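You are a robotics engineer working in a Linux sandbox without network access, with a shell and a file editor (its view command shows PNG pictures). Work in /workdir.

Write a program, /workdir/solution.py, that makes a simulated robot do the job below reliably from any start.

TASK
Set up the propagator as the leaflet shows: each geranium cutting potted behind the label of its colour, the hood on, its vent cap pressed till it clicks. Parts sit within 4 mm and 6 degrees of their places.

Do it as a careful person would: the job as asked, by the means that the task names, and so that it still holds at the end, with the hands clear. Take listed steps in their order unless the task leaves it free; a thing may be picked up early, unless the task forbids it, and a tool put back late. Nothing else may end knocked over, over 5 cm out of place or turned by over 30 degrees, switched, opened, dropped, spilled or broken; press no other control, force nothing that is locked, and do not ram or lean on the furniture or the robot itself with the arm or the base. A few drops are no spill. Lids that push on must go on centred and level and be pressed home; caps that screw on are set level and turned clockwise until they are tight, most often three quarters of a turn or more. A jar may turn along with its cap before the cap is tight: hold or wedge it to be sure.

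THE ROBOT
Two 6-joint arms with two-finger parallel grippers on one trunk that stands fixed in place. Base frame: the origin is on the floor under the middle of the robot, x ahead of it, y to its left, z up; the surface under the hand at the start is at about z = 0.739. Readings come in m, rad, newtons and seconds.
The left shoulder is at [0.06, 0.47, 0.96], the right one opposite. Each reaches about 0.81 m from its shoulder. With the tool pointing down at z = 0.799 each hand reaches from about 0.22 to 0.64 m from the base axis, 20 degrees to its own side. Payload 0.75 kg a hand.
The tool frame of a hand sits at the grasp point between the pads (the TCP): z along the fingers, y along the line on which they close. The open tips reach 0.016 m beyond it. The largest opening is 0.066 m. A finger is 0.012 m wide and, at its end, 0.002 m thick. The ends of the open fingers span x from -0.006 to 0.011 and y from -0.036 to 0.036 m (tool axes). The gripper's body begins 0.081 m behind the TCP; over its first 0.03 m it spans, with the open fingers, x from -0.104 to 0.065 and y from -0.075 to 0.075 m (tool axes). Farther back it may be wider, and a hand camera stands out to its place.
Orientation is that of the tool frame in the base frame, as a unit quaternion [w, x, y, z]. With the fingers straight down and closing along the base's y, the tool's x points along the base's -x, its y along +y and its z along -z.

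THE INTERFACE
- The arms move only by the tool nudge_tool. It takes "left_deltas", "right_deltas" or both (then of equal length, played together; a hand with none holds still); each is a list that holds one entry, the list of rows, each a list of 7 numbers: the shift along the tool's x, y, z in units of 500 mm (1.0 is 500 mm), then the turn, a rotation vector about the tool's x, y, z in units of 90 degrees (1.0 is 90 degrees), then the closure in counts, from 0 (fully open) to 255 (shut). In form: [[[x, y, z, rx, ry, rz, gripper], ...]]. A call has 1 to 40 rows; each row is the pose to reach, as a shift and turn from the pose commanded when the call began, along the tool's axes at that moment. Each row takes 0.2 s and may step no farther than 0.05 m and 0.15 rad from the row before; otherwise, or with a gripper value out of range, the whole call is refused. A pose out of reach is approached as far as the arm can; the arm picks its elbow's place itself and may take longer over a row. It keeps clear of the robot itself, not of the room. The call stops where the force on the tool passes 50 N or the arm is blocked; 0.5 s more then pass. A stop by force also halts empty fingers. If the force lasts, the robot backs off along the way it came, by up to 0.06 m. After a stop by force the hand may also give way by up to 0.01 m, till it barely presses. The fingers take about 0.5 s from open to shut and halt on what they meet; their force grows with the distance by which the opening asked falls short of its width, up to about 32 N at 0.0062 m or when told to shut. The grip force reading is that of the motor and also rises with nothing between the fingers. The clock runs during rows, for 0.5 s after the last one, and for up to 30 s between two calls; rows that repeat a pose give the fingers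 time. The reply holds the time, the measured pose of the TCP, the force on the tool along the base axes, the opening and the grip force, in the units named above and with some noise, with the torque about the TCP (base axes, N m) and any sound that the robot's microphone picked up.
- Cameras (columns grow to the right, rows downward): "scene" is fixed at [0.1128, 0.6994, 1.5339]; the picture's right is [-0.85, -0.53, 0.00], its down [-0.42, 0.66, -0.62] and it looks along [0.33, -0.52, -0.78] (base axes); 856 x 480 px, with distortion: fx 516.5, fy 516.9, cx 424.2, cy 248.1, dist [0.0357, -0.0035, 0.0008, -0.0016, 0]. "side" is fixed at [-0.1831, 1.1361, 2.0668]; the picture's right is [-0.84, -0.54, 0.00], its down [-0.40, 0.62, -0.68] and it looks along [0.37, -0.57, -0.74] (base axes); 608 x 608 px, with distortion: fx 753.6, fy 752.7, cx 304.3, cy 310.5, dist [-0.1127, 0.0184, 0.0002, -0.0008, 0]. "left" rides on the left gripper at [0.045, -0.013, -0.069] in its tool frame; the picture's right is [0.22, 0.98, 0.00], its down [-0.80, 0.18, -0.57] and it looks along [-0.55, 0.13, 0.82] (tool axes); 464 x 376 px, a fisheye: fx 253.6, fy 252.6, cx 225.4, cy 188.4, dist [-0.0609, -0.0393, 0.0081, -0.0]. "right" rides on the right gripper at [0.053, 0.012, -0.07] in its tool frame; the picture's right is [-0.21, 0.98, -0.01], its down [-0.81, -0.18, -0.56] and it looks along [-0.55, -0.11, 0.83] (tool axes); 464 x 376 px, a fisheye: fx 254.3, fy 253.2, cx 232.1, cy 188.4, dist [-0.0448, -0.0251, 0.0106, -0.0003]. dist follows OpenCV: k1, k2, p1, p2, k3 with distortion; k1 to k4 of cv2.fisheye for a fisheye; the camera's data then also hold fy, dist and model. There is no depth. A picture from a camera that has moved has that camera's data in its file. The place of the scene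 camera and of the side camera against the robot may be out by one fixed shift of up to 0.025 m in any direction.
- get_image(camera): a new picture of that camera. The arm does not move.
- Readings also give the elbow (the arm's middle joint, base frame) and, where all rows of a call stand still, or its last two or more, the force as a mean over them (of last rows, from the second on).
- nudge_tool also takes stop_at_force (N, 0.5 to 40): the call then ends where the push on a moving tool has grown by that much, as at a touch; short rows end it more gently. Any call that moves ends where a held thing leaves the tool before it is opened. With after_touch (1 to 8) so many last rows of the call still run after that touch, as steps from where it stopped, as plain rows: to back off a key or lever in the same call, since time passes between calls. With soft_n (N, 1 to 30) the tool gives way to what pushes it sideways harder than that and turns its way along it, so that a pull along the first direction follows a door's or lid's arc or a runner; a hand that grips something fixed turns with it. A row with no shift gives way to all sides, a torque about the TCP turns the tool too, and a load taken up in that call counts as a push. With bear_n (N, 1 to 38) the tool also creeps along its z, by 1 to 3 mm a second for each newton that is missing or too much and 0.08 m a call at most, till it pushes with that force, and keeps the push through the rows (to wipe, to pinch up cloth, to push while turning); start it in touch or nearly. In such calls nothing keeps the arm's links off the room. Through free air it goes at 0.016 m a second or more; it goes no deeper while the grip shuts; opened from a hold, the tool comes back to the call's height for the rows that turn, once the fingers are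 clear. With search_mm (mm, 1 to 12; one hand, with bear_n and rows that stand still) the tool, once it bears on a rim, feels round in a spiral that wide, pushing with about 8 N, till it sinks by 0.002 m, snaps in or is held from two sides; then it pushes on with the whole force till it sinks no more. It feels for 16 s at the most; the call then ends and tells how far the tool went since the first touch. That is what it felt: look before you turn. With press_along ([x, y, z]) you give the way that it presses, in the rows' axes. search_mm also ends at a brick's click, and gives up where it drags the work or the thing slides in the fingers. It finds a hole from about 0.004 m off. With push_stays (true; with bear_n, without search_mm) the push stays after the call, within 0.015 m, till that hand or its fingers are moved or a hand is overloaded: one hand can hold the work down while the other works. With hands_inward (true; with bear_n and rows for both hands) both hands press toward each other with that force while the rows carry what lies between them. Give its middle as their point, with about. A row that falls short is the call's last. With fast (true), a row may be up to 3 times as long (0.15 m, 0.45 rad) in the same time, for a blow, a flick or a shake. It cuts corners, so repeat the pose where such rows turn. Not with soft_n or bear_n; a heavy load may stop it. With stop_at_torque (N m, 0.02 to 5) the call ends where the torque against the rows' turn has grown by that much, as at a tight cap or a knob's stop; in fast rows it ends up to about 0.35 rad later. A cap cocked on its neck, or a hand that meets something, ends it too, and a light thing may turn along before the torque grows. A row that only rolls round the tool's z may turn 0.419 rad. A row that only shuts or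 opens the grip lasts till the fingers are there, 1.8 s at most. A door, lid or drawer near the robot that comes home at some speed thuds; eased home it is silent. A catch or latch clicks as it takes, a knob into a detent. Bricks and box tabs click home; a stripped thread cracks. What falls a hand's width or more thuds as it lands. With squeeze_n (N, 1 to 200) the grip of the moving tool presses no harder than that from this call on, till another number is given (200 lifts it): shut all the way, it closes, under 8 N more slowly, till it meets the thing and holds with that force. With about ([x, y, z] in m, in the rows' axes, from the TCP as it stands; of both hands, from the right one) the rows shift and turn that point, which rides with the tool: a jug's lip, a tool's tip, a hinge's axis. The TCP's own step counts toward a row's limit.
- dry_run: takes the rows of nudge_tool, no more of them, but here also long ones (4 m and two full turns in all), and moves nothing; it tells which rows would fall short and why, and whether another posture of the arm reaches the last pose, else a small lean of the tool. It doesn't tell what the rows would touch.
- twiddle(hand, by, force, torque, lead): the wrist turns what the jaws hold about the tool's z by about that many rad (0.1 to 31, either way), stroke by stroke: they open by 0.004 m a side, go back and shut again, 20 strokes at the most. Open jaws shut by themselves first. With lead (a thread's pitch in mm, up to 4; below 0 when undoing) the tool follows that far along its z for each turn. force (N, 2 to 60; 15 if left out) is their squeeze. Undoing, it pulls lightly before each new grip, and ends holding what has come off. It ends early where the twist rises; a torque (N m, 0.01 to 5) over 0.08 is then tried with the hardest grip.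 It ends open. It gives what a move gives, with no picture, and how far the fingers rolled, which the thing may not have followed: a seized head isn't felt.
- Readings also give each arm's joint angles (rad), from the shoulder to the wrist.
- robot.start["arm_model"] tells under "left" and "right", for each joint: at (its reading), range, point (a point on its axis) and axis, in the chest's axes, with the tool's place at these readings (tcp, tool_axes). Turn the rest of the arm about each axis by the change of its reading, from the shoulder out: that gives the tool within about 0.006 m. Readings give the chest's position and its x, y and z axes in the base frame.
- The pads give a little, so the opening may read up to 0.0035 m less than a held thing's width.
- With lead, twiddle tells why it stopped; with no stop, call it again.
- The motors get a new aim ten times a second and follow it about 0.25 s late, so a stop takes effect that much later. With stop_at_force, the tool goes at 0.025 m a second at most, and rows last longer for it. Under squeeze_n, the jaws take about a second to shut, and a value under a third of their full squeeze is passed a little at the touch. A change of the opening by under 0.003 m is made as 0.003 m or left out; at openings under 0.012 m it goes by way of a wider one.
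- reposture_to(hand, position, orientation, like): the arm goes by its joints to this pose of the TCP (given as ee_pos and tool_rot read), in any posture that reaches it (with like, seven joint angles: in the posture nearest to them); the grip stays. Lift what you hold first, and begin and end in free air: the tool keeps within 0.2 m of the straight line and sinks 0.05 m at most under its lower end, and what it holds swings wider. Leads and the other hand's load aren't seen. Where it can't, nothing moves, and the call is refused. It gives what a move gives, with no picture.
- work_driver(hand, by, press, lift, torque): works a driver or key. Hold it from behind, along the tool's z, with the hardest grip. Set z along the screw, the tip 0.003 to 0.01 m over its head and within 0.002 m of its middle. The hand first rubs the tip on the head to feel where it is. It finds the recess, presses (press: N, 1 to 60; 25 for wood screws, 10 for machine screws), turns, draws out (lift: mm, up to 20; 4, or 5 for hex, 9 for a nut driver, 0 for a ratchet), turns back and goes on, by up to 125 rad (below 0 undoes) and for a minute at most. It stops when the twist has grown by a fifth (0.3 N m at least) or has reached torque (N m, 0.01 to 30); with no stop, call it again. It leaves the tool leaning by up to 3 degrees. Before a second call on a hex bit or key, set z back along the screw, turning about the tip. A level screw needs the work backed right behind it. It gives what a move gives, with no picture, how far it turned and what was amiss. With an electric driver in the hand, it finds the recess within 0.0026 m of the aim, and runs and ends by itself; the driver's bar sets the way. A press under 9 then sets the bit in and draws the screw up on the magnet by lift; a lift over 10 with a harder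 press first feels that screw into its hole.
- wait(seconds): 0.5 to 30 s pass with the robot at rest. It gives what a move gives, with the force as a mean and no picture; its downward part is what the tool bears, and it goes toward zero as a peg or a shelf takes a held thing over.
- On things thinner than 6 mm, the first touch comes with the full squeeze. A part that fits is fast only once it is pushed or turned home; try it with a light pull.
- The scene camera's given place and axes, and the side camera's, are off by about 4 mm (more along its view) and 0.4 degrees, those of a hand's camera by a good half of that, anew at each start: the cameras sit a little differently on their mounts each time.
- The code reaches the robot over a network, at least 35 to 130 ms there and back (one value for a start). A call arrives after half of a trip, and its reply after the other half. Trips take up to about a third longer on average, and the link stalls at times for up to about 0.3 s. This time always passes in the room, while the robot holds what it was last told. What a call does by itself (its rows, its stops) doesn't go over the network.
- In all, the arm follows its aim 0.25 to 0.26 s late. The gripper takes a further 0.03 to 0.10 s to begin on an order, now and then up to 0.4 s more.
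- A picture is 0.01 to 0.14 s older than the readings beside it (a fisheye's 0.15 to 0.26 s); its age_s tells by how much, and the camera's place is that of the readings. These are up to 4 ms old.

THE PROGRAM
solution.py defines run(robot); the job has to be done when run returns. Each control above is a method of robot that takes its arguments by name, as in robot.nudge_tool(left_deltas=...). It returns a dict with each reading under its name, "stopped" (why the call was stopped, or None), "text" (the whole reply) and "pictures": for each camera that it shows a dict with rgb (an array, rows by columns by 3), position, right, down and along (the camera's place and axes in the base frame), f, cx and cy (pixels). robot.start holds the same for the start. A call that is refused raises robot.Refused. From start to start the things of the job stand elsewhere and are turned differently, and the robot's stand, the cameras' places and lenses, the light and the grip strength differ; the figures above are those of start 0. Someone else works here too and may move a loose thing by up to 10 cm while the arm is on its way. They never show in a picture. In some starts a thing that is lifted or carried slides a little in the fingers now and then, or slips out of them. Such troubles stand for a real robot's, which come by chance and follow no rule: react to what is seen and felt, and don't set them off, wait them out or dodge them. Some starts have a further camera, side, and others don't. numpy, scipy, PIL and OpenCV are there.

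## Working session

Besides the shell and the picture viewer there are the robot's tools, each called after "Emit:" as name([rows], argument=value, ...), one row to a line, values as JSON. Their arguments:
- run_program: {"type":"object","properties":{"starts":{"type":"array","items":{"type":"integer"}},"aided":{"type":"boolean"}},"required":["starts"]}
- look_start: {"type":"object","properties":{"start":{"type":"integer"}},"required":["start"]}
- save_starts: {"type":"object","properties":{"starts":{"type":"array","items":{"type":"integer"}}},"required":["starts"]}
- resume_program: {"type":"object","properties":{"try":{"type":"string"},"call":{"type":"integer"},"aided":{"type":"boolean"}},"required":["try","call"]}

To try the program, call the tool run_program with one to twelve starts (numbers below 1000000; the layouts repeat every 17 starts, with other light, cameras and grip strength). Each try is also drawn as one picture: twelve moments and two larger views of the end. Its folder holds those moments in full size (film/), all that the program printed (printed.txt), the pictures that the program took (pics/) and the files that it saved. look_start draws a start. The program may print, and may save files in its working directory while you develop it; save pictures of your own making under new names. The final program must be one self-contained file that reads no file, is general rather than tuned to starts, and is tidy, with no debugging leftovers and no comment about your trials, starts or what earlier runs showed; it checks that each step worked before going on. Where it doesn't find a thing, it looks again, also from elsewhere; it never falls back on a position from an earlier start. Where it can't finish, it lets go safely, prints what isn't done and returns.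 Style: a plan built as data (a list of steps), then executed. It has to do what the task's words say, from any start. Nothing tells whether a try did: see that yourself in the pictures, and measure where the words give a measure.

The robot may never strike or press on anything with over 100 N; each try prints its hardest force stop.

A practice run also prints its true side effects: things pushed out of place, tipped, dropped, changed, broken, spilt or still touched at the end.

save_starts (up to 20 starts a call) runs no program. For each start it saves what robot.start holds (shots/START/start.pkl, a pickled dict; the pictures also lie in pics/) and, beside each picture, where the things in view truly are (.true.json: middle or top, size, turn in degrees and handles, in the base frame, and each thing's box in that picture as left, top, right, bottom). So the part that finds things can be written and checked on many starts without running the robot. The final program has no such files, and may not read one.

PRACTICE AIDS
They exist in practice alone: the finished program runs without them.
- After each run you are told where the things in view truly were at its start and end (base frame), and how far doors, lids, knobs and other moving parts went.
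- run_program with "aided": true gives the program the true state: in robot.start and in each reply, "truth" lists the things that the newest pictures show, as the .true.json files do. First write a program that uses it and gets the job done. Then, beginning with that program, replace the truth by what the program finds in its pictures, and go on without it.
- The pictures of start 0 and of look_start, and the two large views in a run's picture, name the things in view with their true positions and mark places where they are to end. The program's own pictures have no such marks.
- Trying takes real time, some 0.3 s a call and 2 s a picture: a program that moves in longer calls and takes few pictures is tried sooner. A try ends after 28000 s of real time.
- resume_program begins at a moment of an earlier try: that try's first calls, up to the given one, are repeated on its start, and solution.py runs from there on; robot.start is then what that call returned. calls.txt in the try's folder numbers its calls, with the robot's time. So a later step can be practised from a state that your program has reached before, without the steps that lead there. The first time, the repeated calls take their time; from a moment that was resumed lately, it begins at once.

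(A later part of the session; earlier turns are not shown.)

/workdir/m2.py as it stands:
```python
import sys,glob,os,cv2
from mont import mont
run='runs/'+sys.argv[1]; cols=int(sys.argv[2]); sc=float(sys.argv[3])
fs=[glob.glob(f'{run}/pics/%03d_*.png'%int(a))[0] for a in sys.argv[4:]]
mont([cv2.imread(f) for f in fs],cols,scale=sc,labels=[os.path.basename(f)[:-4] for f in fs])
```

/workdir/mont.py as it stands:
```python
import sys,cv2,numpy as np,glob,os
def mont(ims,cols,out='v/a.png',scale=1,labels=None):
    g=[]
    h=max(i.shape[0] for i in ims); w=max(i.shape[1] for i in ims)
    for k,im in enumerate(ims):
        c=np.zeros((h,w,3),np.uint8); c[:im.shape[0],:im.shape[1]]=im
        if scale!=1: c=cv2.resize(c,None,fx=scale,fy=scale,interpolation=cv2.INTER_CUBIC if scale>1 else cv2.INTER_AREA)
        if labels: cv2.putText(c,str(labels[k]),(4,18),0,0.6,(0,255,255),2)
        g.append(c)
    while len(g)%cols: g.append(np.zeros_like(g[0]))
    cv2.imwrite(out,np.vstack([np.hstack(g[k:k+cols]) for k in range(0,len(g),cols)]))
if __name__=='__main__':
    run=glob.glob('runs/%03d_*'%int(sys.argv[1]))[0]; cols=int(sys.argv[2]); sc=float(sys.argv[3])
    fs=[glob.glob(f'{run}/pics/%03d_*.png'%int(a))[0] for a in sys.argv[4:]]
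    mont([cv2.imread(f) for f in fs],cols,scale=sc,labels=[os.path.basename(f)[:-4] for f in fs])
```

View /workdir/v/a.png

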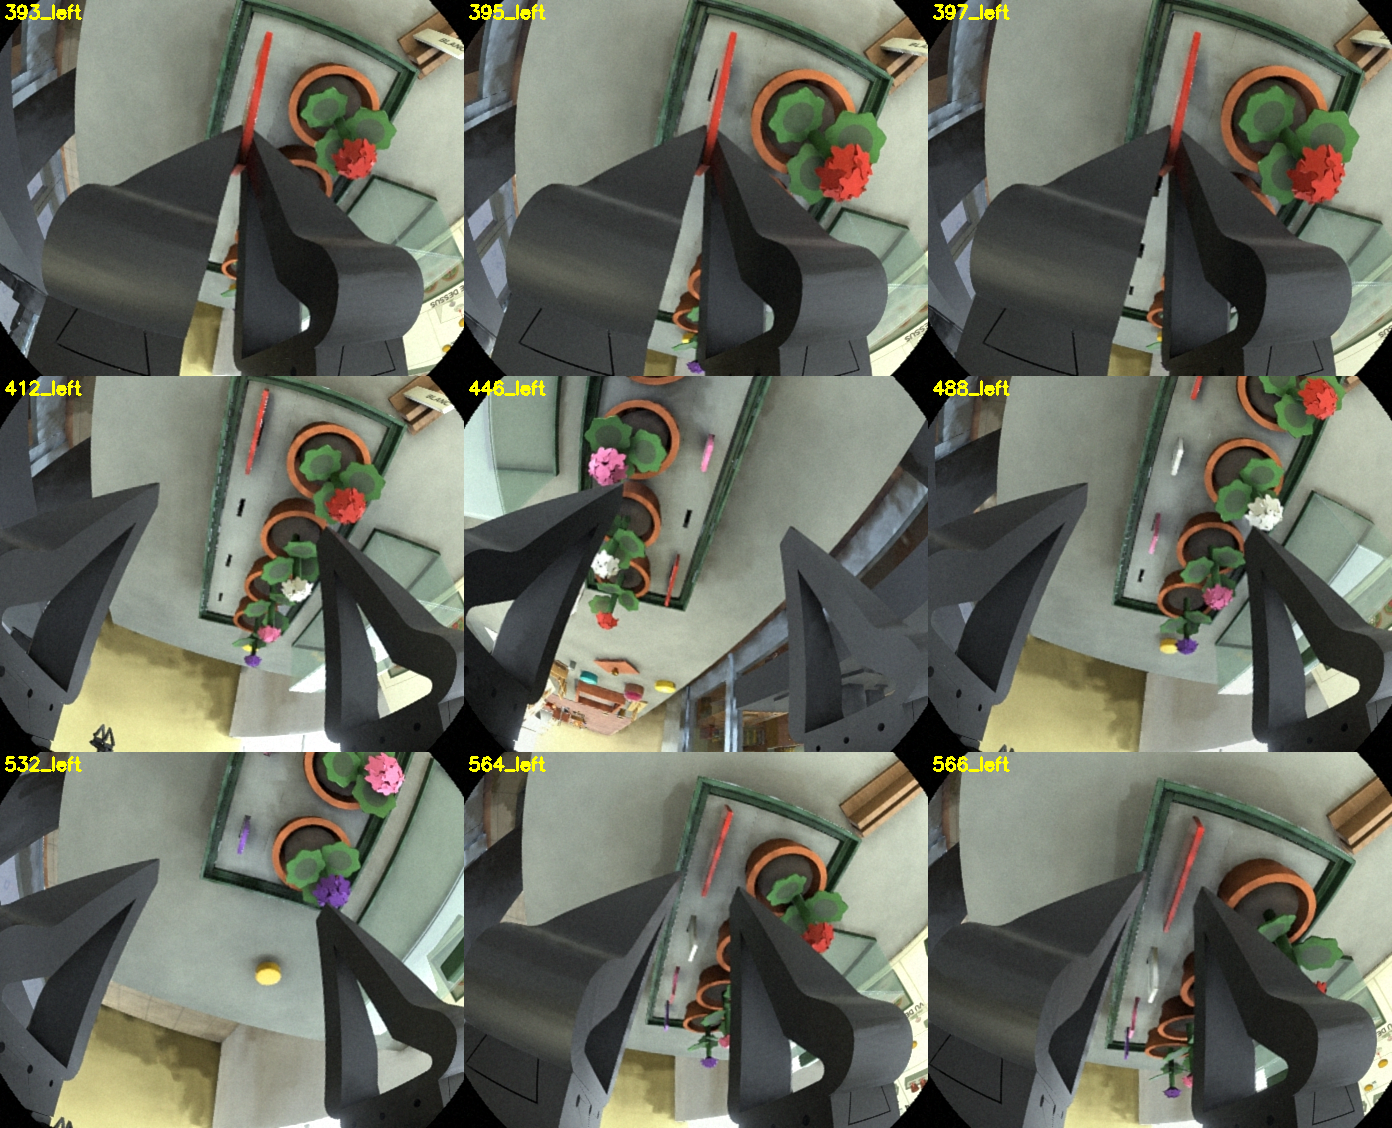

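```bash
cd /workdir && python m2.py 047_start210 4 0.8 299 303 305 323 325 345 347 369 371 555 557 559 561 570 573 575; awk '$1>=270 && $1<=392' runs/047_start210/calls.txt | awk '{printf "%s:%s ", $1, substr($4,1,3)}'
```

```text
270:nud 271:nud 272:nud 273:nud 274:nud 275:nud 276:nud 277:nud 278:nud 279:nud 280:nud 281:nud 282:nud 283:get 284:nud 285:get 286:nud 287:nud 288:nud 289:nud 290:nud 291:nud 292:nud 293:nud 294:nud 295:nud 296:nud 297:nud 298:nud 299:nud 300:nud 301:nud 302:nud 303:nud 304:get 305:nud 306:get 307:nud 308:nud 309:nud 310:nud 311:nud 312:nud 313:nud 314:nud 315:nud 316:nud 317:nud 318:nud 319:nud 320:nud 321:nud 322:nud 323:nud 324:nud 325:nud 326:get 327:nud 328:get 329:nud 330:nud 331:nud 332:nud 333:nud 334:nud 335:nud 336:nud 337:nud 338:nud 339:nud 340:nud 341:nud 342:nud 343:nud 344:nud 345:nud 346:nud 347:nud 348:get 349:nud 350:get 351:nud 352:get 353:nud 354:nud 355:nud 356:nud 357:nud 358:nud 359:nud 360:nud 361:nud 362:nud 363:nud 364:nud 365:nud 366:get 367:nud 368:nud 369:get 370:nud 371:nud 372:get 373:nud 374:get 375:nud 376:nud 377:nud 378:nud 379:get 380:nud 381:nud 382:get 383:nud 384:get 385:nud 386:nud 387:nud 388:nud 389:nud 390:nud 391:nud 392:nud 
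```

View /workdir/v/a.png

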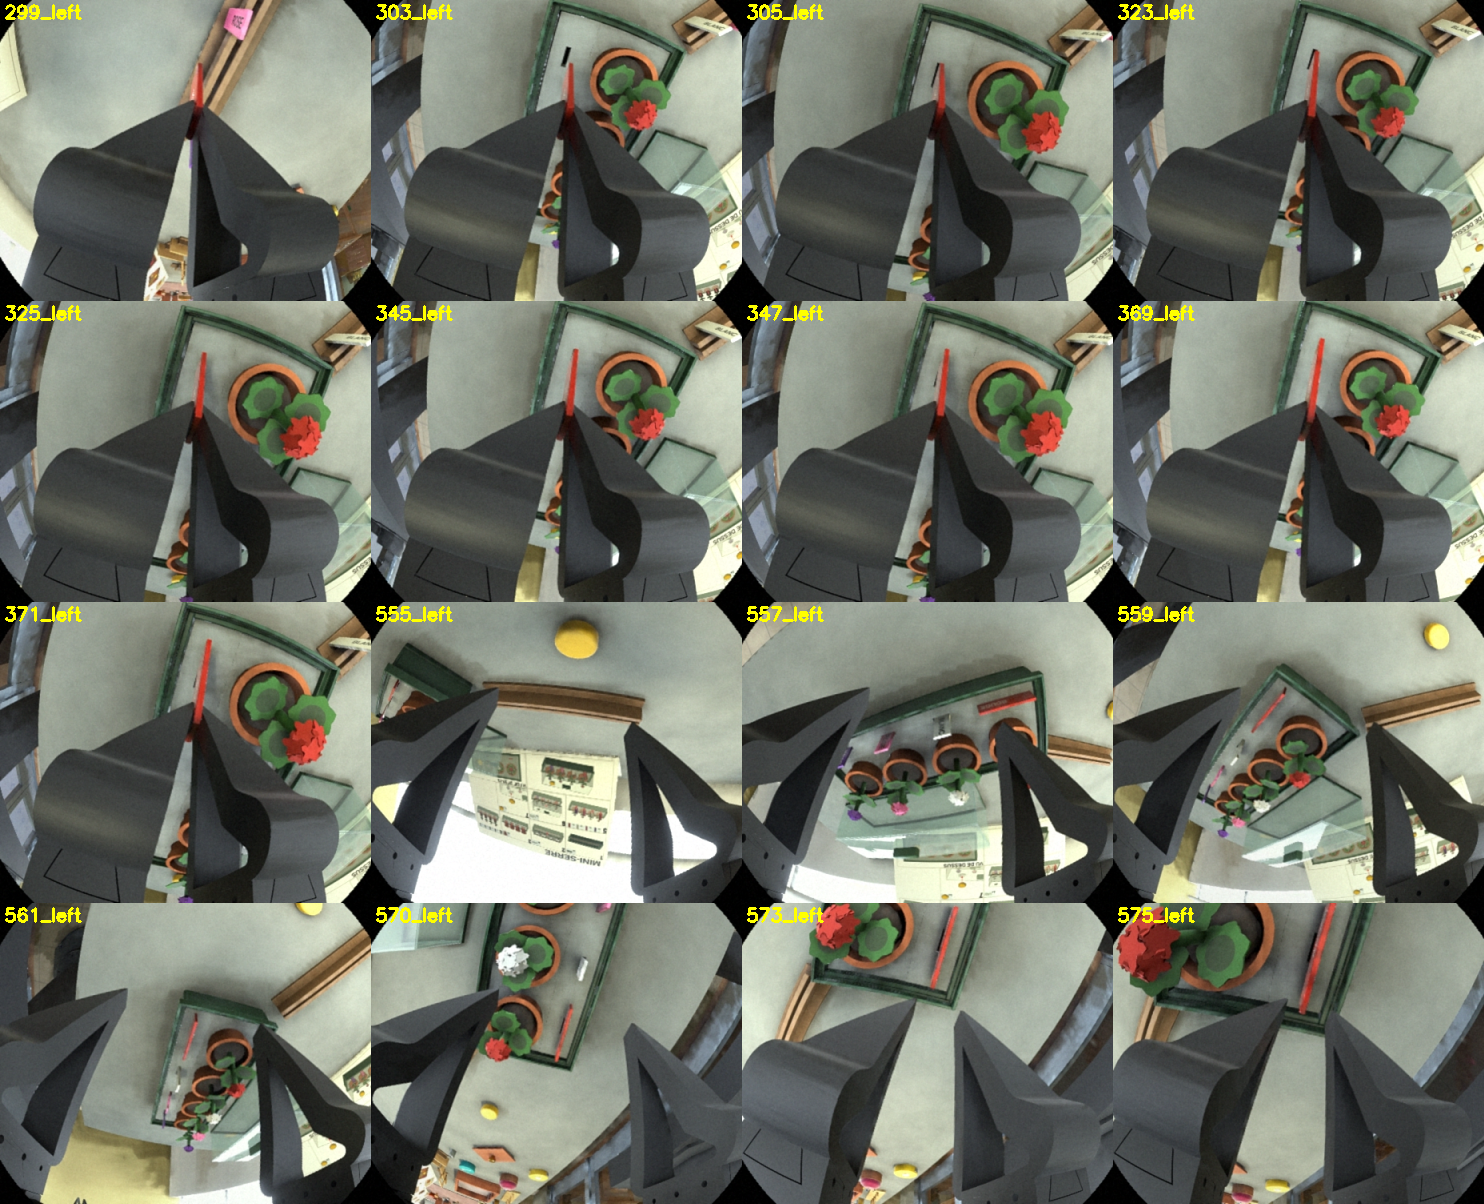

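```bash
cd /workdir && cat dev.py mk.sh rs.sh ex13.py sm.py lr.sh
```

```text
# ================= development harness (not part of the final program)
import pickle, time, os, traceback
np.set_printoptions(precision=1, suppress=True, linewidth=220)
_LOG = open("log.txt", "w", buffering=1)
class Rec:
    def __init__(s, robot):
        s.r, s.start, s.Refused, s.n, s.pics, s.t, s.truth, s.calls = robot, robot.start, robot.Refused, 0, 0, 0.0, robot.start.get("truth"), []
    def __getattr__(s, name):
        def call(**kw):
            s.n += 1
            r = getattr(s.r, name)(**kw)
            s.t = r.get("t", s.t)
            if name == "get_image": s.pics += 1; s.truth = (r.get("truth") or []) + [t for t in s.truth or [] if "clay" in t["name"] and not any(np.linalg.norm(np.subtract(u["centre"], t["centre"])) < .03 for u in r.get("truth") or []) or t["name"] not in [u["name"] for u in r.get("truth") or []]]
            else:
                x = [l for l in r.get("text", "").split("\n") if l and not l.startswith(("left_", "right_", "chest", "t:", "truth", "stops so far", "left joints", "right joints"))]
                if x: log("   TEXT", name, " | ".join(x)[:400])
            s.calls.append((name, kw, {k: v for k, v in r.items() if k != "pictures"}))
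            return r
        return call
REC = None
_print = print
def log(*a): _print("%3d %5.1f" % (REC.n, REC.t), *a, file=_LOG)
def wrapped(angle, period=2 * math.pi): return (angle + period / 2) % period - period / 2
def six(T): return np.r_[T[:3, 3] / MM, rotation_vector(T) / DEG]
def wdiff(a, b): return np.r_[(a[:3, 3] - b[:3, 3]) / MM, rotation_vector(a[:3, :3] @ b[:3, :3].T) / DEG]
def true_of(part, m=None):
    w = part.name.split()
    c = [t for t in REC.truth or [] if t["name"].endswith(w[-1]) and (len(w) == 1 or w[1] == "pot" or t["name"].startswith(w[0]))]
    return min(c, key=lambda t: np.linalg.norm(t["centre"] - (part.middle if m is None else m))) if c else None
def terr(part):
    t = true_of(part) if isinstance(part, Part) and part.parent else None
    if not t: return ""
    return "err%s yaw%.0f tilt %.0f/%s" % ((part.middle - t["centre"]) / MM, 0 if part.kind.turns == ROUND else wrapped(heading(part.pose) / DEG - t["yaw"], 180), lean(part.pose) / DEG, t.get("tilt"))
def snapshot(w):
    return dict(mean=w.belief.mean.copy(), cov=w.belief.cov.copy(),
                parts={k: (None if p.parent is None else "table" if p.parent is w.table else getattr(p.parent, "name", None) or [s for s, a in w.arms.items() if a.tool is p.parent][0], p.local.copy()) for k, p in w.parts.items()},
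                arms={s: dict(held=a.held and a.held.name, **{k: np.copy(v) if isinstance(v, np.ndarray) else v for k, v in vars(a).items() if isinstance(v, (np.ndarray, float, int, bool))}) for s, a in w.arms.items()})
def restore(w, s):
    k = len(w.belief.mean) - len(s["mean"]); w.belief.mean, w.belief.cov = np.pad(s["mean"], (0, k)), np.pad(np.array(s["cov"], float), (0, k))
    for k, (par, local) in s["parts"].items():
        w.parts[k].parent = None if par is None else w.table if par == "table" else w.arms[par].tool if par in w.arms else w.parts[par]; w.parts[k].local = local
    for side, d in s["arms"].items():
        vars(w.arms[side]).update(d); w.arms[side].held = d["held"] and w.parts[d["held"]]
SNAPS = {}
def wrap(cls, name):
    def deco(f):
        old = getattr(cls, name)
        setattr(cls, name, lambda self, *a, **k: f(old, self, *a, **k))
    return deco
@wrap(World, "picture")
def _(old, w, camera):
    p = old(w, camera); s = snapshot(w); s["cov"] = s["cov"].astype(np.float32); SNAPS[REC.pics] = [camera, s, None]; return p
@wrap(World, "fit")
def _(old, w, picture, things, *a):
    t = time.process_time(); LAST[:] = [None]; sup = old(w, picture, things, *a); s = snapshot(w); del s["cov"]
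    if REC.pics in SNAPS: SNAPS[REC.pics][2] = s
    if not QUIET: log("look#%d" % REC.pics, picture.name[0], things[0].name if things else "", "n%d" % len(LAST[0] or ()), sup and "%.2f" % sup, *["%s:%.1f" % (t.name, v) for t, v in (LAST[0] or {}).items() if v < 0.5 and len(LAST[0]) > 1], terr(things[0]) if things else "")
    return sup
LAST = [None]
@wrap(Fit, "refine")
def _(old, f, *a):
    old(f, *a)
    if LAST[0] is None: LAST[0] = dict(f.support)
    return f
@wrap(Arm, "_read")
def _(old, a, reply):
    a.force = np.array(reply[f"{a.side}_ft_force"]); return old(a, reply)
@wrap(Arm, "follow")
def _(old, a, path, *args, **k):
    try: return old(a, path, *args, **k)
    finally: log("  move", a.side[0], (moved(path[-1], FINGERTIP) - a.world.table.pose[:3, 3]) / MM, "miss", wdiff(a.tool.pose, path[-1]), "F", a.force)
@wrap(Arm, "shut")
def _(old, a, *args, **k):
    old(a, *args, **k); log("  shut gap %.1f" % (a.gap / MM))
@wrap(Survey, "search")
def _(old, s, part, rests, *a):
    found = old(s, part, rests, *a); SCORES.extend(found); return found
SCORES, QUIET = [], []
@wrap(Lookout, "adopt")
def _(old, k, pictures, part, place):
    QUIET.append(1); sup = old(k, pictures, part, place); QUIET.pop()
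    ADOPT.setdefault(part.name, []).append("%.2f+%.2f" % (([sc for sc, T in SCORES if T is place] + [9])[0], sup)); return sup
ADOPT = {}
@wrap(Lookout, "calibrate")
def _(old, k, pictures):
    QUIET.append(1); x = old(k, pictures); QUIET.pop(); log("CALIB look#%d" % REC.pics, round(x), len(k.world.known())); return x
@wrap(Lookout, "find")
def _(old, k, pictures, parts, *a, **kw):
    ADOPT.clear(); SCORES.clear(); old(k, pictures, parts, *a, **kw)
    for p in parts: x = ADOPT.get(p.name, [""]); log("FIND", p.name, x[-1] if p.parent else "NONE", terr(p), "of", *x[:-1 if p.parent else 9])
@wrap(Lookout, "colour_score")
def _(old, k, pictures, part):
    x = old(k, pictures, part); log("COLOUR", part.name, "%.2f" % x); return x
@wrap(Lookout, "shows")
def _(old, k, picture, part):
    LAST[:] = [None]; x = old(k, picture, part); log("SHOWS", part.name, x, "%.2f" % LAST[0].get(part, -1)); return x
@wrap(Worker, "insert")
def _(old, k, *a):
    ok = old(k, *a); p = k.hold.arm.held; log("INSERT", p.name, ok, six(inverse(k.hold.seat.pose(k.world)) @ p.pose)[:3]); return ok
@wrap(Worker, "is_seated")
def _(old, k, p, seat):
    ok = old(k, p, seat)
    if p.parent is seat.parent and p.root().parent: log("SEAT", p.name, ok, six(inverse(seat.pose(k.world)) @ p.pose)[:3], "%.0f" % (lean(p.pose) / DEG), terr(p))
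    return ok
@wrap(Arm, "press_down")
def _(old, a, f):
    PRESS[:] = [a.tool.pose]; old(a, f); PRESS.clear()
PRESS, GRIPPED = [], {}
@wrap(Thing, "put")
def _(old, p, parent, *a):
    if isinstance(p, Part) and p.parent and any(parent is x.tool for x in p.world.arms.values()):
        t = true_of(p); GRIPPED[p.name] = (p.middle - t["centre"]) if t else 0
    old(p, parent, *a)
@wrap(Worker, "watch")
def _(old, k, *a):
    p = k.hold.arm.held; m = p.middle
    try: old(k, *a)
    finally:
        t = true_of(p, m)
        if t:
            d = (t["centre"] - m + GRIPPED.get(p.name, 0)) / MM
            if np.linalg.norm(d) > 3.5: log("SLIDE", p.name, d.round().astype(int), "tilt", t.get("tilt"), "left", p.parent and round(np.linalg.norm(t["centre"] - p.middle + GRIPPED.get(p.name, 0)) / MM))
@wrap(Arm, "send")
def _(old, a, *args, **k):
    x = old(a, *args, **k)
    if PRESS: log("BEAR", k.get("bear_n"), wdiff(a.tool.pose, PRESS[0])[:3], a.force)
    return x
_route, _carry, _run = choose_route, carry_out, run
def choose_route(w, p, *a):
    t = time.process_time(); h = _route(w, p, *a); log("ROUTE", p.name, "%.1f" % h.cost, h.arm and (h.arm.side, round(180 - lean(h.tool) / DEG), h.grip.drawback + round(lean(h.tipping) / DEG) / 10, h.seat.parent is w.table and h.seat.local[:3, 3] / MM), "%.0fs" % (time.process_time() - t)); return h
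def carry_out(k, step):
    
    if str(step) not in CHECKS: checkpoint(k.world, str(step))
    CHECKS["tabletop"] = k.world.tabletop; return _carry(k, step)
def print(*a): log("PRINT", *a)
def dev_run(robot, body):
    global REC
    REC = Rec(robot)
    try: body(REC)
    except Exception:
        log(traceback.format_exc()); _print(traceback.format_exc()[-200:])
    finally:
        pickle.dump(dict(start=START[0] if START else robot.start, snaps=SNAPS, calls=REC.calls, checks=CHECKS), open("dev.pkl", "wb"))
CHECKS, START = {}, []
def checkpoint(w, name):
    CHECKS[name] = snapshot(w); log("=== CHECKPOINT", name)
def resumed(run, name):
    d = pickle.load(open(f"/workdir/runs/{run}/dev.pkl", "rb")); REC.start = d["start"]; START.append(d["start"])
    w = World(REC); restore(w, d["checks"][name]); return w
XS = dict(zip(LEAFLET_ORDER, 68 * (np.arange(4) - 1.5)))
cat src/*.py dev.py ex8.py > solution.py
# rs.sh RUN "step" "['more steps']"
cd /workdir; (cat src/*.py dev.py; echo; echo "RUN, STEP, MORE = '$1', '$2', ${3:-[]}"; cat ex11.py) > solution.py
STATES = [("032_start113", "seat white label"), ("032_start104", "seat purple label"), ("032_start105", "seat red label"), ("032_start116", "seat pink label")]
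WAYS, OUT = dict(N=0), []
@wrap(Arm, "follow")
def _(old, a, path, speed=STEADY, **k):
    old(a, path, speed, **k)
    if k and OUT:
        seat = OUT[0]; rel = inverse(seat.pose(a.world)) @ a.held.pose; c = moved(rel, a.held.foot()); c = c[c[:, 2].argsort()[:2]].mean(0) / MM / a.world.size
        OUT.append("%.0f,%.1f,%.0f" % (abs(c[0]) - 8.9 if lean(rel) > .1 else rel[0, 3] / MM, rel[1, 3] / MM, c[2]))
LABEL_LIFTS = (0, 0)
T = lambda n: [t for t in REC.truth if t["name"] == n][0]
def body(robot):
    def off(s):
        d = pickle.load(open(f"/workdir/runs/{s[0]}/dev.pkl", "rb"))
        return abs(abs(d["checks"][s[1]]["arms"]["left"]["joints"]) - abs(np.delete(robot.r.start["left_joint angles"], 2))).sum()
    RUN, STEP = min(STATES, key=off)
    w = resumed(RUN, STEP); w.tabletop = np.array([[0, 0, 1]])
    for a in w.arms.values(): a._read(robot.r.start)
    k = Worker(w); plan = make_plan(w); names = list(map(str, plan)); part, seat = plan[names.index(STEP)].arguments
    while not k.hold: k.take(part, choose_hold(w, part, part.pose, seat))
    arm = k.hold.arm; above = lambda h, f: arm.tool_for(raised(seat.pose(w), h * MM) @ f); obstacles = w.obstacles(part, seat.parent)
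    f = min(part.turns(), key=lambda f: (awkwardness(arm, above(2, f), 0.01, obstacles), -arm.leeway(above(2, f))))
    arm.travel(above(62, f)); res = {}
    for i in range(12):
        for name, way in WAYS.items():
            k.watch(3, seat.parent); OUT[:] = [seat]
            ok = k.insert(f, i); log('TRY', int(ok), *OUT[1:]); res[name] = res.get(name, "") + "01"[ok]
            arm.follow([raised(arm.tool.pose, 0.03), above(62, f)])
    _print(RUN, res)
def run(robot): dev_run(robot, body)
import sys,re,glob
for d in sorted(sum((glob.glob(f'/workdir/runs/{a}*') for a in sys.argv[1:]),[])):
    o=[]
    for l in open(d+'/log.txt'):
        w=re.sub(r' +',' ',l.strip()).replace('[ ','[').split(' ',2)
        if len(w)<3: continue
        n,_,t=w
        if t.startswith('FIND'):
            m=re.search(r' (-?\d\.\d\d)\+(\d\.\d\d)',t); e=re.search(r'err\[(.*?)\]',t); e=max(abs(float(x)) for x in e.group(1).split()) if e else 0
            if 'NONE' in t or e>14 or float(m[1])+float(m[2])<.9 or int(n)>40: o.append(f'{n}:{re.split(" err| of",t)[0]} e{e:.0f}')
        elif t.startswith('INSERT') and 'False' in t: o.append(f'{n}:ins-'+''.join(x[:2] for x in t[7:t.index('False')].split()))
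        elif t.startswith('SEAT') and 'False' in t: o.append(f'{n}:{t[:t.index("err")-1] if "err" in t else t}')
        elif t.startswith('ROUTE') and 'array' in t: o.append(f'{n}:relay-'+''.join(x[:2] for x in re.split(r' \d',t[6:])[0].split()))
        elif t.startswith('SLIDE') and max(map(int,re.findall(r'\d+',t)[:3]))>8: o.append(f'{n}:'+t)
        elif t.startswith(('PRINT','TEXT')) : o.append(f'{n}:'+t.split(' ',1)[1].replace('nudge_tool ','').replace('is not where it was','GONE')[:70])
        elif 'Error' in l: o.append(l.strip()[:150])
    p=[]
    for x in o:
        if not p or x!=p[-1]: p.append(x)
    p=re.sub(r'\d+:seat [a-z ]+: the ([a-z ]+) GONE \| (\d+):FIND [a-z ]+ 0.[6-9].\+[01]\.[089]. e[0-9]\b',r'\2:moved \1',' | '.join(p)); p=re.sub(r'(\d+:(ins-\w+))( \| \d+:\2)+',lambda m:m[1]+'x%d'%(m[0].count('|')+1),p).split(' | ')
    print('##',d.split('/')[-1],' | '.join(p[:12]+p[12:][-1:]))
#!/bin/bash
# lr.sh RUN firstcall lastcall [grep] [width]
sed 's/  */ /g;s/^ //' /workdir/runs/$1*/log.txt | awk -v a=$2 -v b=$3 '$1>=a&&$1<=b' | grep -E "${4:-.}" | cut -d' ' -f1,3- | cut -c1-${5:-150}
```

```bash
cd /workdir && cat src/45_fitting.py src/70_handling.py
```

```text
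# ---------------------------------------------------------------- fitting shapes to pictures

def edge_samples(shape, eye):
    """All edge samples of a shape: rows, whether they face the eye, tint inside, tint outside (nan: what's behind)."""
    rows, shown, inside, outside = [], [], [], []
    groups = [(*solid.outline(eye), solid.material, None) for solid in shape.solids]
    groups += [(samples, samples[:, 2] < eye[2], inner, outer) for samples, inner, outer in shape.marks]
    for samples, facing, inner, outer in groups:
        rows.append(samples)
        shown.append(facing)
        inside.append(np.tile(TINTS[inner], (len(samples), 1)))
        outside.append(np.tile(TINTS[outer] if outer else [np.nan] * 3, (len(samples), 1)))
    return np.vstack(rows), np.concatenate(shown), np.vstack(inside), np.vstack(outside)


def first_hits(placed, eye, rays, margin=0.0, veiled=False):
    """Distance to the first opaque solid along each ray, and its tint. placed: (shape, model matrix) pairs."""
    distance = np.full(len(rays), np.inf)
    tint = np.tile(TINTS["table"], (len(rays), 1))
    for shape, model in placed:
        back = np.linalg.inv(model)
        local_eye, local_rays = moved(back, eye), rays @ back[:3, :3].T
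        miss = np.linalg.norm(np.cross(shape.middle - local_eye, unit(local_rays)), axis=1)
        near = np.flatnonzero(miss < shape.radius + margin)
        for solid in shape.solids if len(near) else ():
            if veiled or solid.material != "clear":
                entry = solid.entry(local_eye, local_rays[near], margin)
                nearer = entry < distance[near]
                distance[near[nearer]] = entry[nearer]
                tint[near[nearer]] = TINTS[solid.material]
    return distance, tint


class Edges:
    """The edges of a shape that should show in a picture, with the colour step expected across each."""

    def __init__(self, picture, camera, shape, model, others):
        eye, seen_from = camera[:3, 3], inverse(camera) @ model
        rows, shown, inside, outside = edge_samples(shape, moved(np.linalg.inv(model), eye))
        pixels = picture.project(moved(seen_from, rows[:, :3]))
        shown = shown & picture.shows(pixels)
        rows, inside, outside, pixels = rows[shown], inside[shown], outside[shown], pixels[shown]
        points = rows[:, :3]
        along = picture.project(moved(seen_from, points + 0.2 * rows[:, 3:6])) - pixels
        outward = picture.project(moved(seen_from, points + 0.2 * rows[:, 6:])) - pixels
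        normals = unit(along)[:, ::-1] * [1, -1]
        normals *= np.sign((normals * outward).sum(1))[:, None]
        distance = np.linalg.norm(moved(model, points) - eye, axis=1)

        beside = picture.rays(pixels + 1.5 * normals) @ camera[:3, :3].T
        behind, tint = first_hits([(shape, model), *others], eye, beside)
        is_mark = ~np.isnan(outside[:, 0])
        step = inside - np.where(is_mark[:, None], outside, tint)
        hue = step - step.mean(1, keepdims=True)
        blend_of = unit(hue + (step - hue) * np.where(np.linalg.norm(hue, axis=1, keepdims=True) > 0.2, 0.012, 1))
        strength = (blend_of * step).sum(1)
        cover = first_hits(others, eye, unit(moved(model, points) - eye), 2.0, shape.faint)[0]
        keep = (strength > 0.15) & (cover > distance - 4 * MM) & (is_mark | (behind > distance - 3 * MM))

        self.picture = picture
        self.points, self.pixels, self.normals = points[keep], pixels[keep], normals[keep]
        self.blend, self.strength, self.distance = blend_of[keep], strength[keep], distance[keep]
        self.contrast = (blend_of * 2 * np.tanh(step / 2)).sum(1)[keep]
        self.roughness = shape.roughness * MM * picture.focal[0] / self.distance
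        crowd = np.linalg.norm(self.pixels[:, None] - self.pixels, axis=2) < 3
        self.share = 1 / np.maximum(1, (crowd & (self.normals @ self.normals.T > 0.5)).sum(1))

    def agreement(self, pixels, blur, some=slice(None)):
        """How well the picture shows these edges at each set of pixels: 1 at best."""
        reach = self.normals[some] * max(1.2, 1.2 * blur)
        image = self.picture.smooth(blur)
        step = ((lookup(image, pixels - reach) - lookup(image, pixels + reach)) * self.blend[some]).sum(-1)
        return np.tanh(2.5 * np.maximum(step / self.strength[some], -0.05)) @ self.share[some] / self.share[some].sum()

    def locate(self, pixels, reach):
        """Where the picture has each edge, near these pixels, and how clear it is there (0: not found)."""
        offsets = np.arange(-reach - 1.5, reach + 1.75, 0.5)
        line = pixels[:, None] + offsets[:, None] * self.normals[:, None]
        along = (self.normals[:, ::-1] * [1, -1])[:, None]
        colours = sum(lookup(self.picture.plain, line + side * along) for side in (-2.1, -0.7, 0.7, 2.1))
        profile = (colours / colours.mean(1, keepdims=True) * self.blend[:, None]).sum(2)
        step = (profile[:, :-4] - profile[:, 4:]) / self.contrast[:, None]
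        before, here, after = step[:, :-2], step[:, 1:-1], step[:, 2:]
        offsets = offsets[3:-3]
        peaks = np.where((here >= before) & (here > after), here, 0)
        best = (np.minimum(peaks, 0.8) * np.exp(-0.5 * (offsets / reach) ** 2)).argmax(1)
        before, here, after, peak = (values[np.arange(len(best)), best] for values in (before, here, after, peaks))
        shift = offsets[best] + np.clip(0.25 * (before - after) / np.minimum(before - 2 * here + after, -1e-9), -1, 1)
        return pixels + shift[:, None] * self.normals, np.where(peak > 0.12, np.minimum(peak / 0.35, 1), 0)


class Fit:
    """Pulls a copy of the belief toward the edges that some things show in one picture."""

    def __init__(self, world, picture, things):
        self.world, self.belief, self.picture = world, world.belief, picture
        self.camera = picture.camera
        self.state = self.belief.mean.copy()
        self.keep(things)

    def _sample(self):
        camera = self.camera.at(self.state)
        placed = {thing: (thing.shape, thing.model_at(self.state)) for thing in (*self.world.known(), *self.things)}
        self.edges = {}
        for thing in self.things:
            others = [entry for other, entry in placed.items() if other is not thing]
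            edges = Edges(self.picture, camera, *placed[thing], others + self.picture.screens * thing.scaled)
            if edges.share.sum() >= 5:
                self.edges[thing] = edges
        self.index = np.unique(np.concatenate([self.camera.index, *(thing.index for thing in self.edges)]))

    def keep(self, things):
        self.things, self.support = things, {}
        self._sample()
        return self

    def _project(self):
        """For each thing: the pixels of its edges, and their derivatives by the entries in index."""
        view, view_slopes = slopes(lambda state: inverse(self.camera.at(state)), self.state, self.camera.index)
        for thing, edges in self.edges.items():
            model, model_slopes = slopes(thing.model_at, self.state, thing.index)
            change = np.zeros((len(self.index), 4, 4))
            change[np.searchsorted(self.index, self.camera.index)] += view_slopes @ model
            change[np.searchsorted(self.index, thing.index)] += view @ model_slopes
            points = moved(view @ model, edges.points)
            pixels = self.picture.project(points)
            lens = np.stack([self.picture.project(points + 1e-6 * axis) - pixels for axis in (X, Y, Z)], 2) / 1e-6
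            shifts = np.einsum("kij,nj->nik", change[:, :3], np.c_[edges.points, np.ones(len(points))])
            yield edges, pixels, lens @ shifts

    def search(self):
        """Try many of the poses that the belief allows, and narrow down on those that suit the picture."""
        if not self.edges:
            return self
        parts = list(self._project())
        root = self.belief.root(self.index)
        stride = 1 + sum(len(pixels) for _, pixels, _ in parts) // 300
        some = slice(None, None, stride)
        sway = np.vstack([jacobian[some].reshape(-1, len(root)) for _, _, jacobian in parts]) @ root
        _, sizes, modes = np.linalg.svd(sway / math.sqrt(len(sway) / 2), full_matrices=False)
        if sizes[0] < 1.2:
            return self
        count = min(7, (sizes > 0.5).sum())
        sizes, modes = sizes[:count], root @ modes[:count].T
        weights = np.sqrt([edges.share.sum() for edges, _, _ in parts])
        dice = np.random.default_rng(0)
        draws, width = 1.3 * dice.standard_normal((int(np.clip(sizes[0] ** 2 * 20, 300, 3000)), count)), 0.4
        for _ in range(7):
            blur = min((0, 1, 2, 3), key=lambda level: abs(level - 0.5 * width * sizes[0]))
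            merit = sum(weight * edges.agreement(pixels[some] + np.moveaxis(jacobian[some] @ modes @ draws.T, 2, 0),
                                                 blur, some)
                        for weight, (edges, pixels, jacobian) in zip(weights, parts)) / weights.sum()
            best = draws[np.argsort(0.003 * (draws ** 2).sum(1) - merit)[:12]]
            steps = np.minimum(0.5, 0.6 * width * sizes[0] / sizes) * dice.standard_normal((240, count))
            draws, width = np.vstack([best, np.repeat(best, 20, 0) + steps]), width * 0.65
        self.state[self.index] += modes @ best[0]
        self._sample()
        return self

    def refine(self, reaches=(4, 2.5, 2)):
        """An iterated Kalman update on the nearest edges. Sets support: the share of each thing's edges found."""
        if not self.edges:
            return self
        prior = self.belief.cov[np.ix_(self.index, self.index)]
        for reach in reaches:
            begun = (self.state - self.belief.mean)[self.index]
            rows = []
            for edges, pixels, jacobian in self._project():
                found, clarity = edges.locate(pixels, reach)
                slope = np.einsum("ni,nik->nk", edges.normals, jacobian)
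                rows.append((edges, slope, ((found - pixels) * edges.normals).sum(1) + slope @ begun, clarity))
            change = begun
            for tolerance in (reach, reach / 2, 1.0, 0.8):
                self.information, pull = np.zeros_like(prior), np.zeros(len(prior))
                for edges, slope, miss, clarity in rows:
                    misfit = (miss - slope @ change) / np.hypot(tolerance, edges.roughness)
                    edges.weight = clarity * edges.share / (1 + misfit ** 2) ** 2
                    information, gradient = self._evidence(edges, slope, miss)
                    self.information += information
                    pull += gradient
                self.gain = np.linalg.inv(np.eye(len(prior)) + self.information @ prior)
                change = prior @ self.gain @ pull
            self.state = self.belief.mean + self.belief.cov[:, self.index] @ self.gain @ pull
        for thing, (edges, slope, miss, clarity) in zip(self.edges, rows):
            allowed = 1.1 + 1.5 * edges.roughness
            is_found = (clarity > 0) & (abs(miss - slope @ change) < allowed)
            self.support[thing] = edges.share @ is_found / edges.share.sum()
        return self

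    def _evidence(self, edges, slope, miss):
        """Normal equations of one thing's edges, allowing for a common shift and swelling of its outline."""
        weight = edges.weight / (0.45 ** 2 + (2.5 * edges.roughness) ** 2)
        common = np.c_[edges.normals, np.ones(len(miss))]
        slack = 0.2 + 0.7 * edges.roughness.mean()
        both = np.c_[slope, miss]
        coupling = common.T * weight @ both
        inner = common.T * weight @ common + np.diag(1 / np.array([slack, slack, 0.35]) ** 2)
        normal = both.T * weight @ both - coupling.T @ np.linalg.solve(inner, coupling)
        return normal[:-1, :-1], normal[:-1, -1]

    def accept(self):
        columns = self.belief.cov[:, self.index]
        shrink = columns @ self.gain @ self.information @ columns.T
        self.belief.cov -= (shrink + shrink.T) / 2
        self.belief.mean = self.state


# ---------------------------------------------------------------- choosing how to hold and carry a part

PITCHES = np.array([0, 7, -7, 14, -14, 21, -21, 28, -28, 34, 40, 45, 50, 55, 60, 65, 70]) * DEG
TURNING_PITCHES = np.array([90, -90, 45, -45, 35, -35, 55, -55, 70, -70, 110, -110, 130, -130, 20, -20, 180]) * DEG
TIPPINGS = (0, 4, -4)  # degrees by which a standing label may be tipped, to spare the arm its full stretch
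PAD_DEPTH = 4 * MM
DETOUR = 10.0
ROOM_BEHIND = 0.03  # how much nearer to the leaflet a part may be slid


@dataclass
class Seat:
    """Where a part is to go: on which parent, and at what pose on it in a kit of the nominal size."""
    parent: object
    local: np.ndarray

    def pose(self, world):
        scale = world.size if isinstance(self.parent, Part) else 1
        return self.parent.pose @ pose(self.local[:3, 3] * scale, self.local[:3, :3])

    def height_of(self, part):
        """How far the highest point of a part's foot is above the seat."""
        return moved(inverse(self.pose(part.world)) @ part.pose, part.foot())[:, 2].max()


@dataclass
class Hold:
    cost: float
    arm: Arm = None
    grip: Grip = None
    tool: np.ndarray = None  # in the part's frame
    seat: Seat = None
    tipping: np.ndarray = None  # how the closing fingers tip the part about its foot


def awkwardness(arm, tool, gap, obstacles):
    """The cost of a tool pose: tilt, nearness to joint limits and to other things. Infinite if it can't be had."""
    leeway = min(arm.leeway(tool), arm.leeway(raised(tool, 0.06)))
    if leeway < 0.02:
        return math.inf
    parts = hand_parts(tool, gap)
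    room = clearance(parts, obstacles)
    body, *fingers = ((lowest([part]) - arm.world.table.pose[2, 3]) / MM for part in parts)
    room = min(room, body)
    if room < 1.5 or min(fingers) < -8:
        return math.inf
    tilt = math.pi - lean(tool)
    stretch = max(0.0, np.linalg.norm(moved(tool, -Z * HAND) - arm.shoulder[:3, 3]) - 0.5)
    return ((tilt / 0.4) ** 2 + (stretch / 0.035) ** 2 + (max(0.0, 0.25 - leeway) / 0.12) ** 2 + (6 / room) ** 2
            + 0.04 * arm.joints_for(tool)[5] ** 2)


def choose_hold(world, part, start, seat, bound=math.inf, foreseen=()):
    """The easiest way to take a part at a pose and let it go at a seat, if any costs less than a bound."""
    to_come = [(other.shape, place.pose(world) @ inverse(other.pose) @ other.model) for other, place in foreseen]
    around_start = world.obstacles(part, part.parent, *dict(foreseen)) + to_come
    around_goal = world.obstacles(part, seat.parent, *dict(foreseen)) + to_come
    goal = raised(seat.pose(world), part.kind.release * MM * isinstance(seat.parent, Part))
    pitches = PITCHES if is_upright(start) and is_upright(goal) else TURNING_PITCHES
    tippings = TIPPINGS if part.kind is LABEL and is_upright(start) else (0,)
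    best = Hold(bound)
    for grip, pitch, arm in itertools.product(part.kind.grips, pitches, world.arms.values()):
        if grip.drawback + 2 * (pitch / 0.4) ** 2 * (pitches is PITCHES) >= best.cost:
            continue
        plain = hand_pose(np.array(grip.point) * MM * world.size, grip.yaw * DEG, pitch) @ pose(Z * PAD_DEPTH)
        tools = [each @ plain for each in part.turns()]
        leaving = grip.drawback + min(awkwardness(arm, goal @ tool, grip.parting * MM, around_goal) for tool in tools)
        for tool, angle in itertools.product(tools, tippings) if leaving < best.cost else ():
            tipping = turn(X * angle * DEG)
            strain = max(0.0, arm.overhang(start @ tool) - part.kind.overhang) / 0.003 + 0.75 * abs(angle)
            cost = leaving + strain + awkwardness(arm, start @ tipping @ tool, grip.opening * MM, around_start)
            if cost < best.cost:
                best = Hold(cost, arm, grip, tool, seat, tipping)
    return best


def stopovers(world, part):
    """A few free places on the table where a part can be put down to be taken anew."""
    shoulders = np.array([arm.shoulder[:2, 3] for arm in world.arms.values()])
    spots = np.indices(np.array(MAP_CELLS) // 5).reshape(2, -1).T * 5 * CELL + MAP_CORNER
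    reaches = np.linalg.norm(spots[:, None] - shoulders, axis=2)
    rests = [turn(Z * heading(part.pose)) @ part.rest()] * (part.kind is not LABEL)
    if not is_upright(part.pose) and part.kind.tumbles:
        rests += [turn(Z * yaw * DEG) @ part.rest(part.kind.tumbles[0]) for yaw in range(0, 360, 60)]
    obstacles = world.obstacles(part)

    def is_free(seat, room):
        model = in_mm(seat.pose(world))
        overhang = (moved(model, part.shape.corners)[:, :2] @ world.tabletop[:, :2].T + world.tabletop[:, 2]).max()
        allowed = 0.02 if part.kind is HOOD else -0.015
        return overhang < allowed and clearance([(part.shape, model)], obstacles, room) >= room

    for rest, remoteness, room in itertools.product(rests, (reaches.max(1), *abs(reaches.T - 0.4)), (25, 60)):
        seats = (Seat(world.table, pose([*spot, rest[2, 3] * world.size], rest[:3, :3]))
                 for spot in spots[remoteness.argsort()])
        yield from itertools.islice((seat for seat in seats if is_free(seat, room)), 1)


def choose_route(world, part, seat, detour=DETOUR, foreseen=()):
    """The hold with which a part starts for its seat: directly, or toward a stopover if that is worth the detour."""
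    best = choose_hold(world, part, part.pose, seat, foreseen=foreseen)
    bound = best.cost - detour
    for stop in stopovers(world, part) if best.cost > DETOUR + 3 else ():
        first = choose_hold(world, part, part.pose, stop, bound)
        if first.arm:
            second = choose_hold(world, part, stop.pose(world), seat, bound - first.cost, foreseen)
            if second.arm:
                best, bound = first, first.cost + second.cost
    return best


def choose_slide(world, arm):
    """Tool poses that slide the held part over the table until it can be lifted, as far as there is room."""
    part, tool, obstacles = arm.held, arm.tool.pose, world.obstacles()
    middle, model, base = part.middle, part.model, world.parts["base"]

    def shift(cell):
        return pose(middle + np.r_[cell[:2], 0] * 0.012, rotation(Z * cell[2] * 3 * DEG)) @ pose(-middle)

    def room(cell):
        """All round, toward the leaflet, and toward the base, whose lip would catch a rising rim."""
        load = [(part.shape, shift(cell) @ model)]
        return np.array([clearance(load + hand_parts(shift(cell) @ tool, arm.gap), obstacles, 7),
                         -moved(shift(cell) @ model, part.shape.corners)[:, 0].max(),
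                         clearance(load, [(base.shape, base.model)], 18)])

    here = (0, 0, 0)
    needed = room(here) - [0, ROOM_BEHIND, 0]
    first = best = (arm.overhang(tool), [here])
    frontier, seen = [first], {here}
    while frontier and best[0] > part.kind.overhang:
        overhang, path = heapq.heappop(frontier)
        *can_pass, can_rise = room(path[-1]) >= needed
        if all(can_pass) and overhang < first[0] + 0.015:
            if can_rise:
                best = min(best, (overhang, path))
            for cell in set(itertools.product(*(range(each - 1, each + 2) for each in path[-1]))) - seen:
                seen.add(cell)
                if cell[1] <= 22 and abs(cell[2]) <= 6 and arm.leeway(shift(cell) @ tool) > 0:
                    heapq.heappush(frontier, (arm.overhang(shift(cell) @ tool), path + [cell]))
    return [shift(cell) @ tool for cell in best[1]]
```

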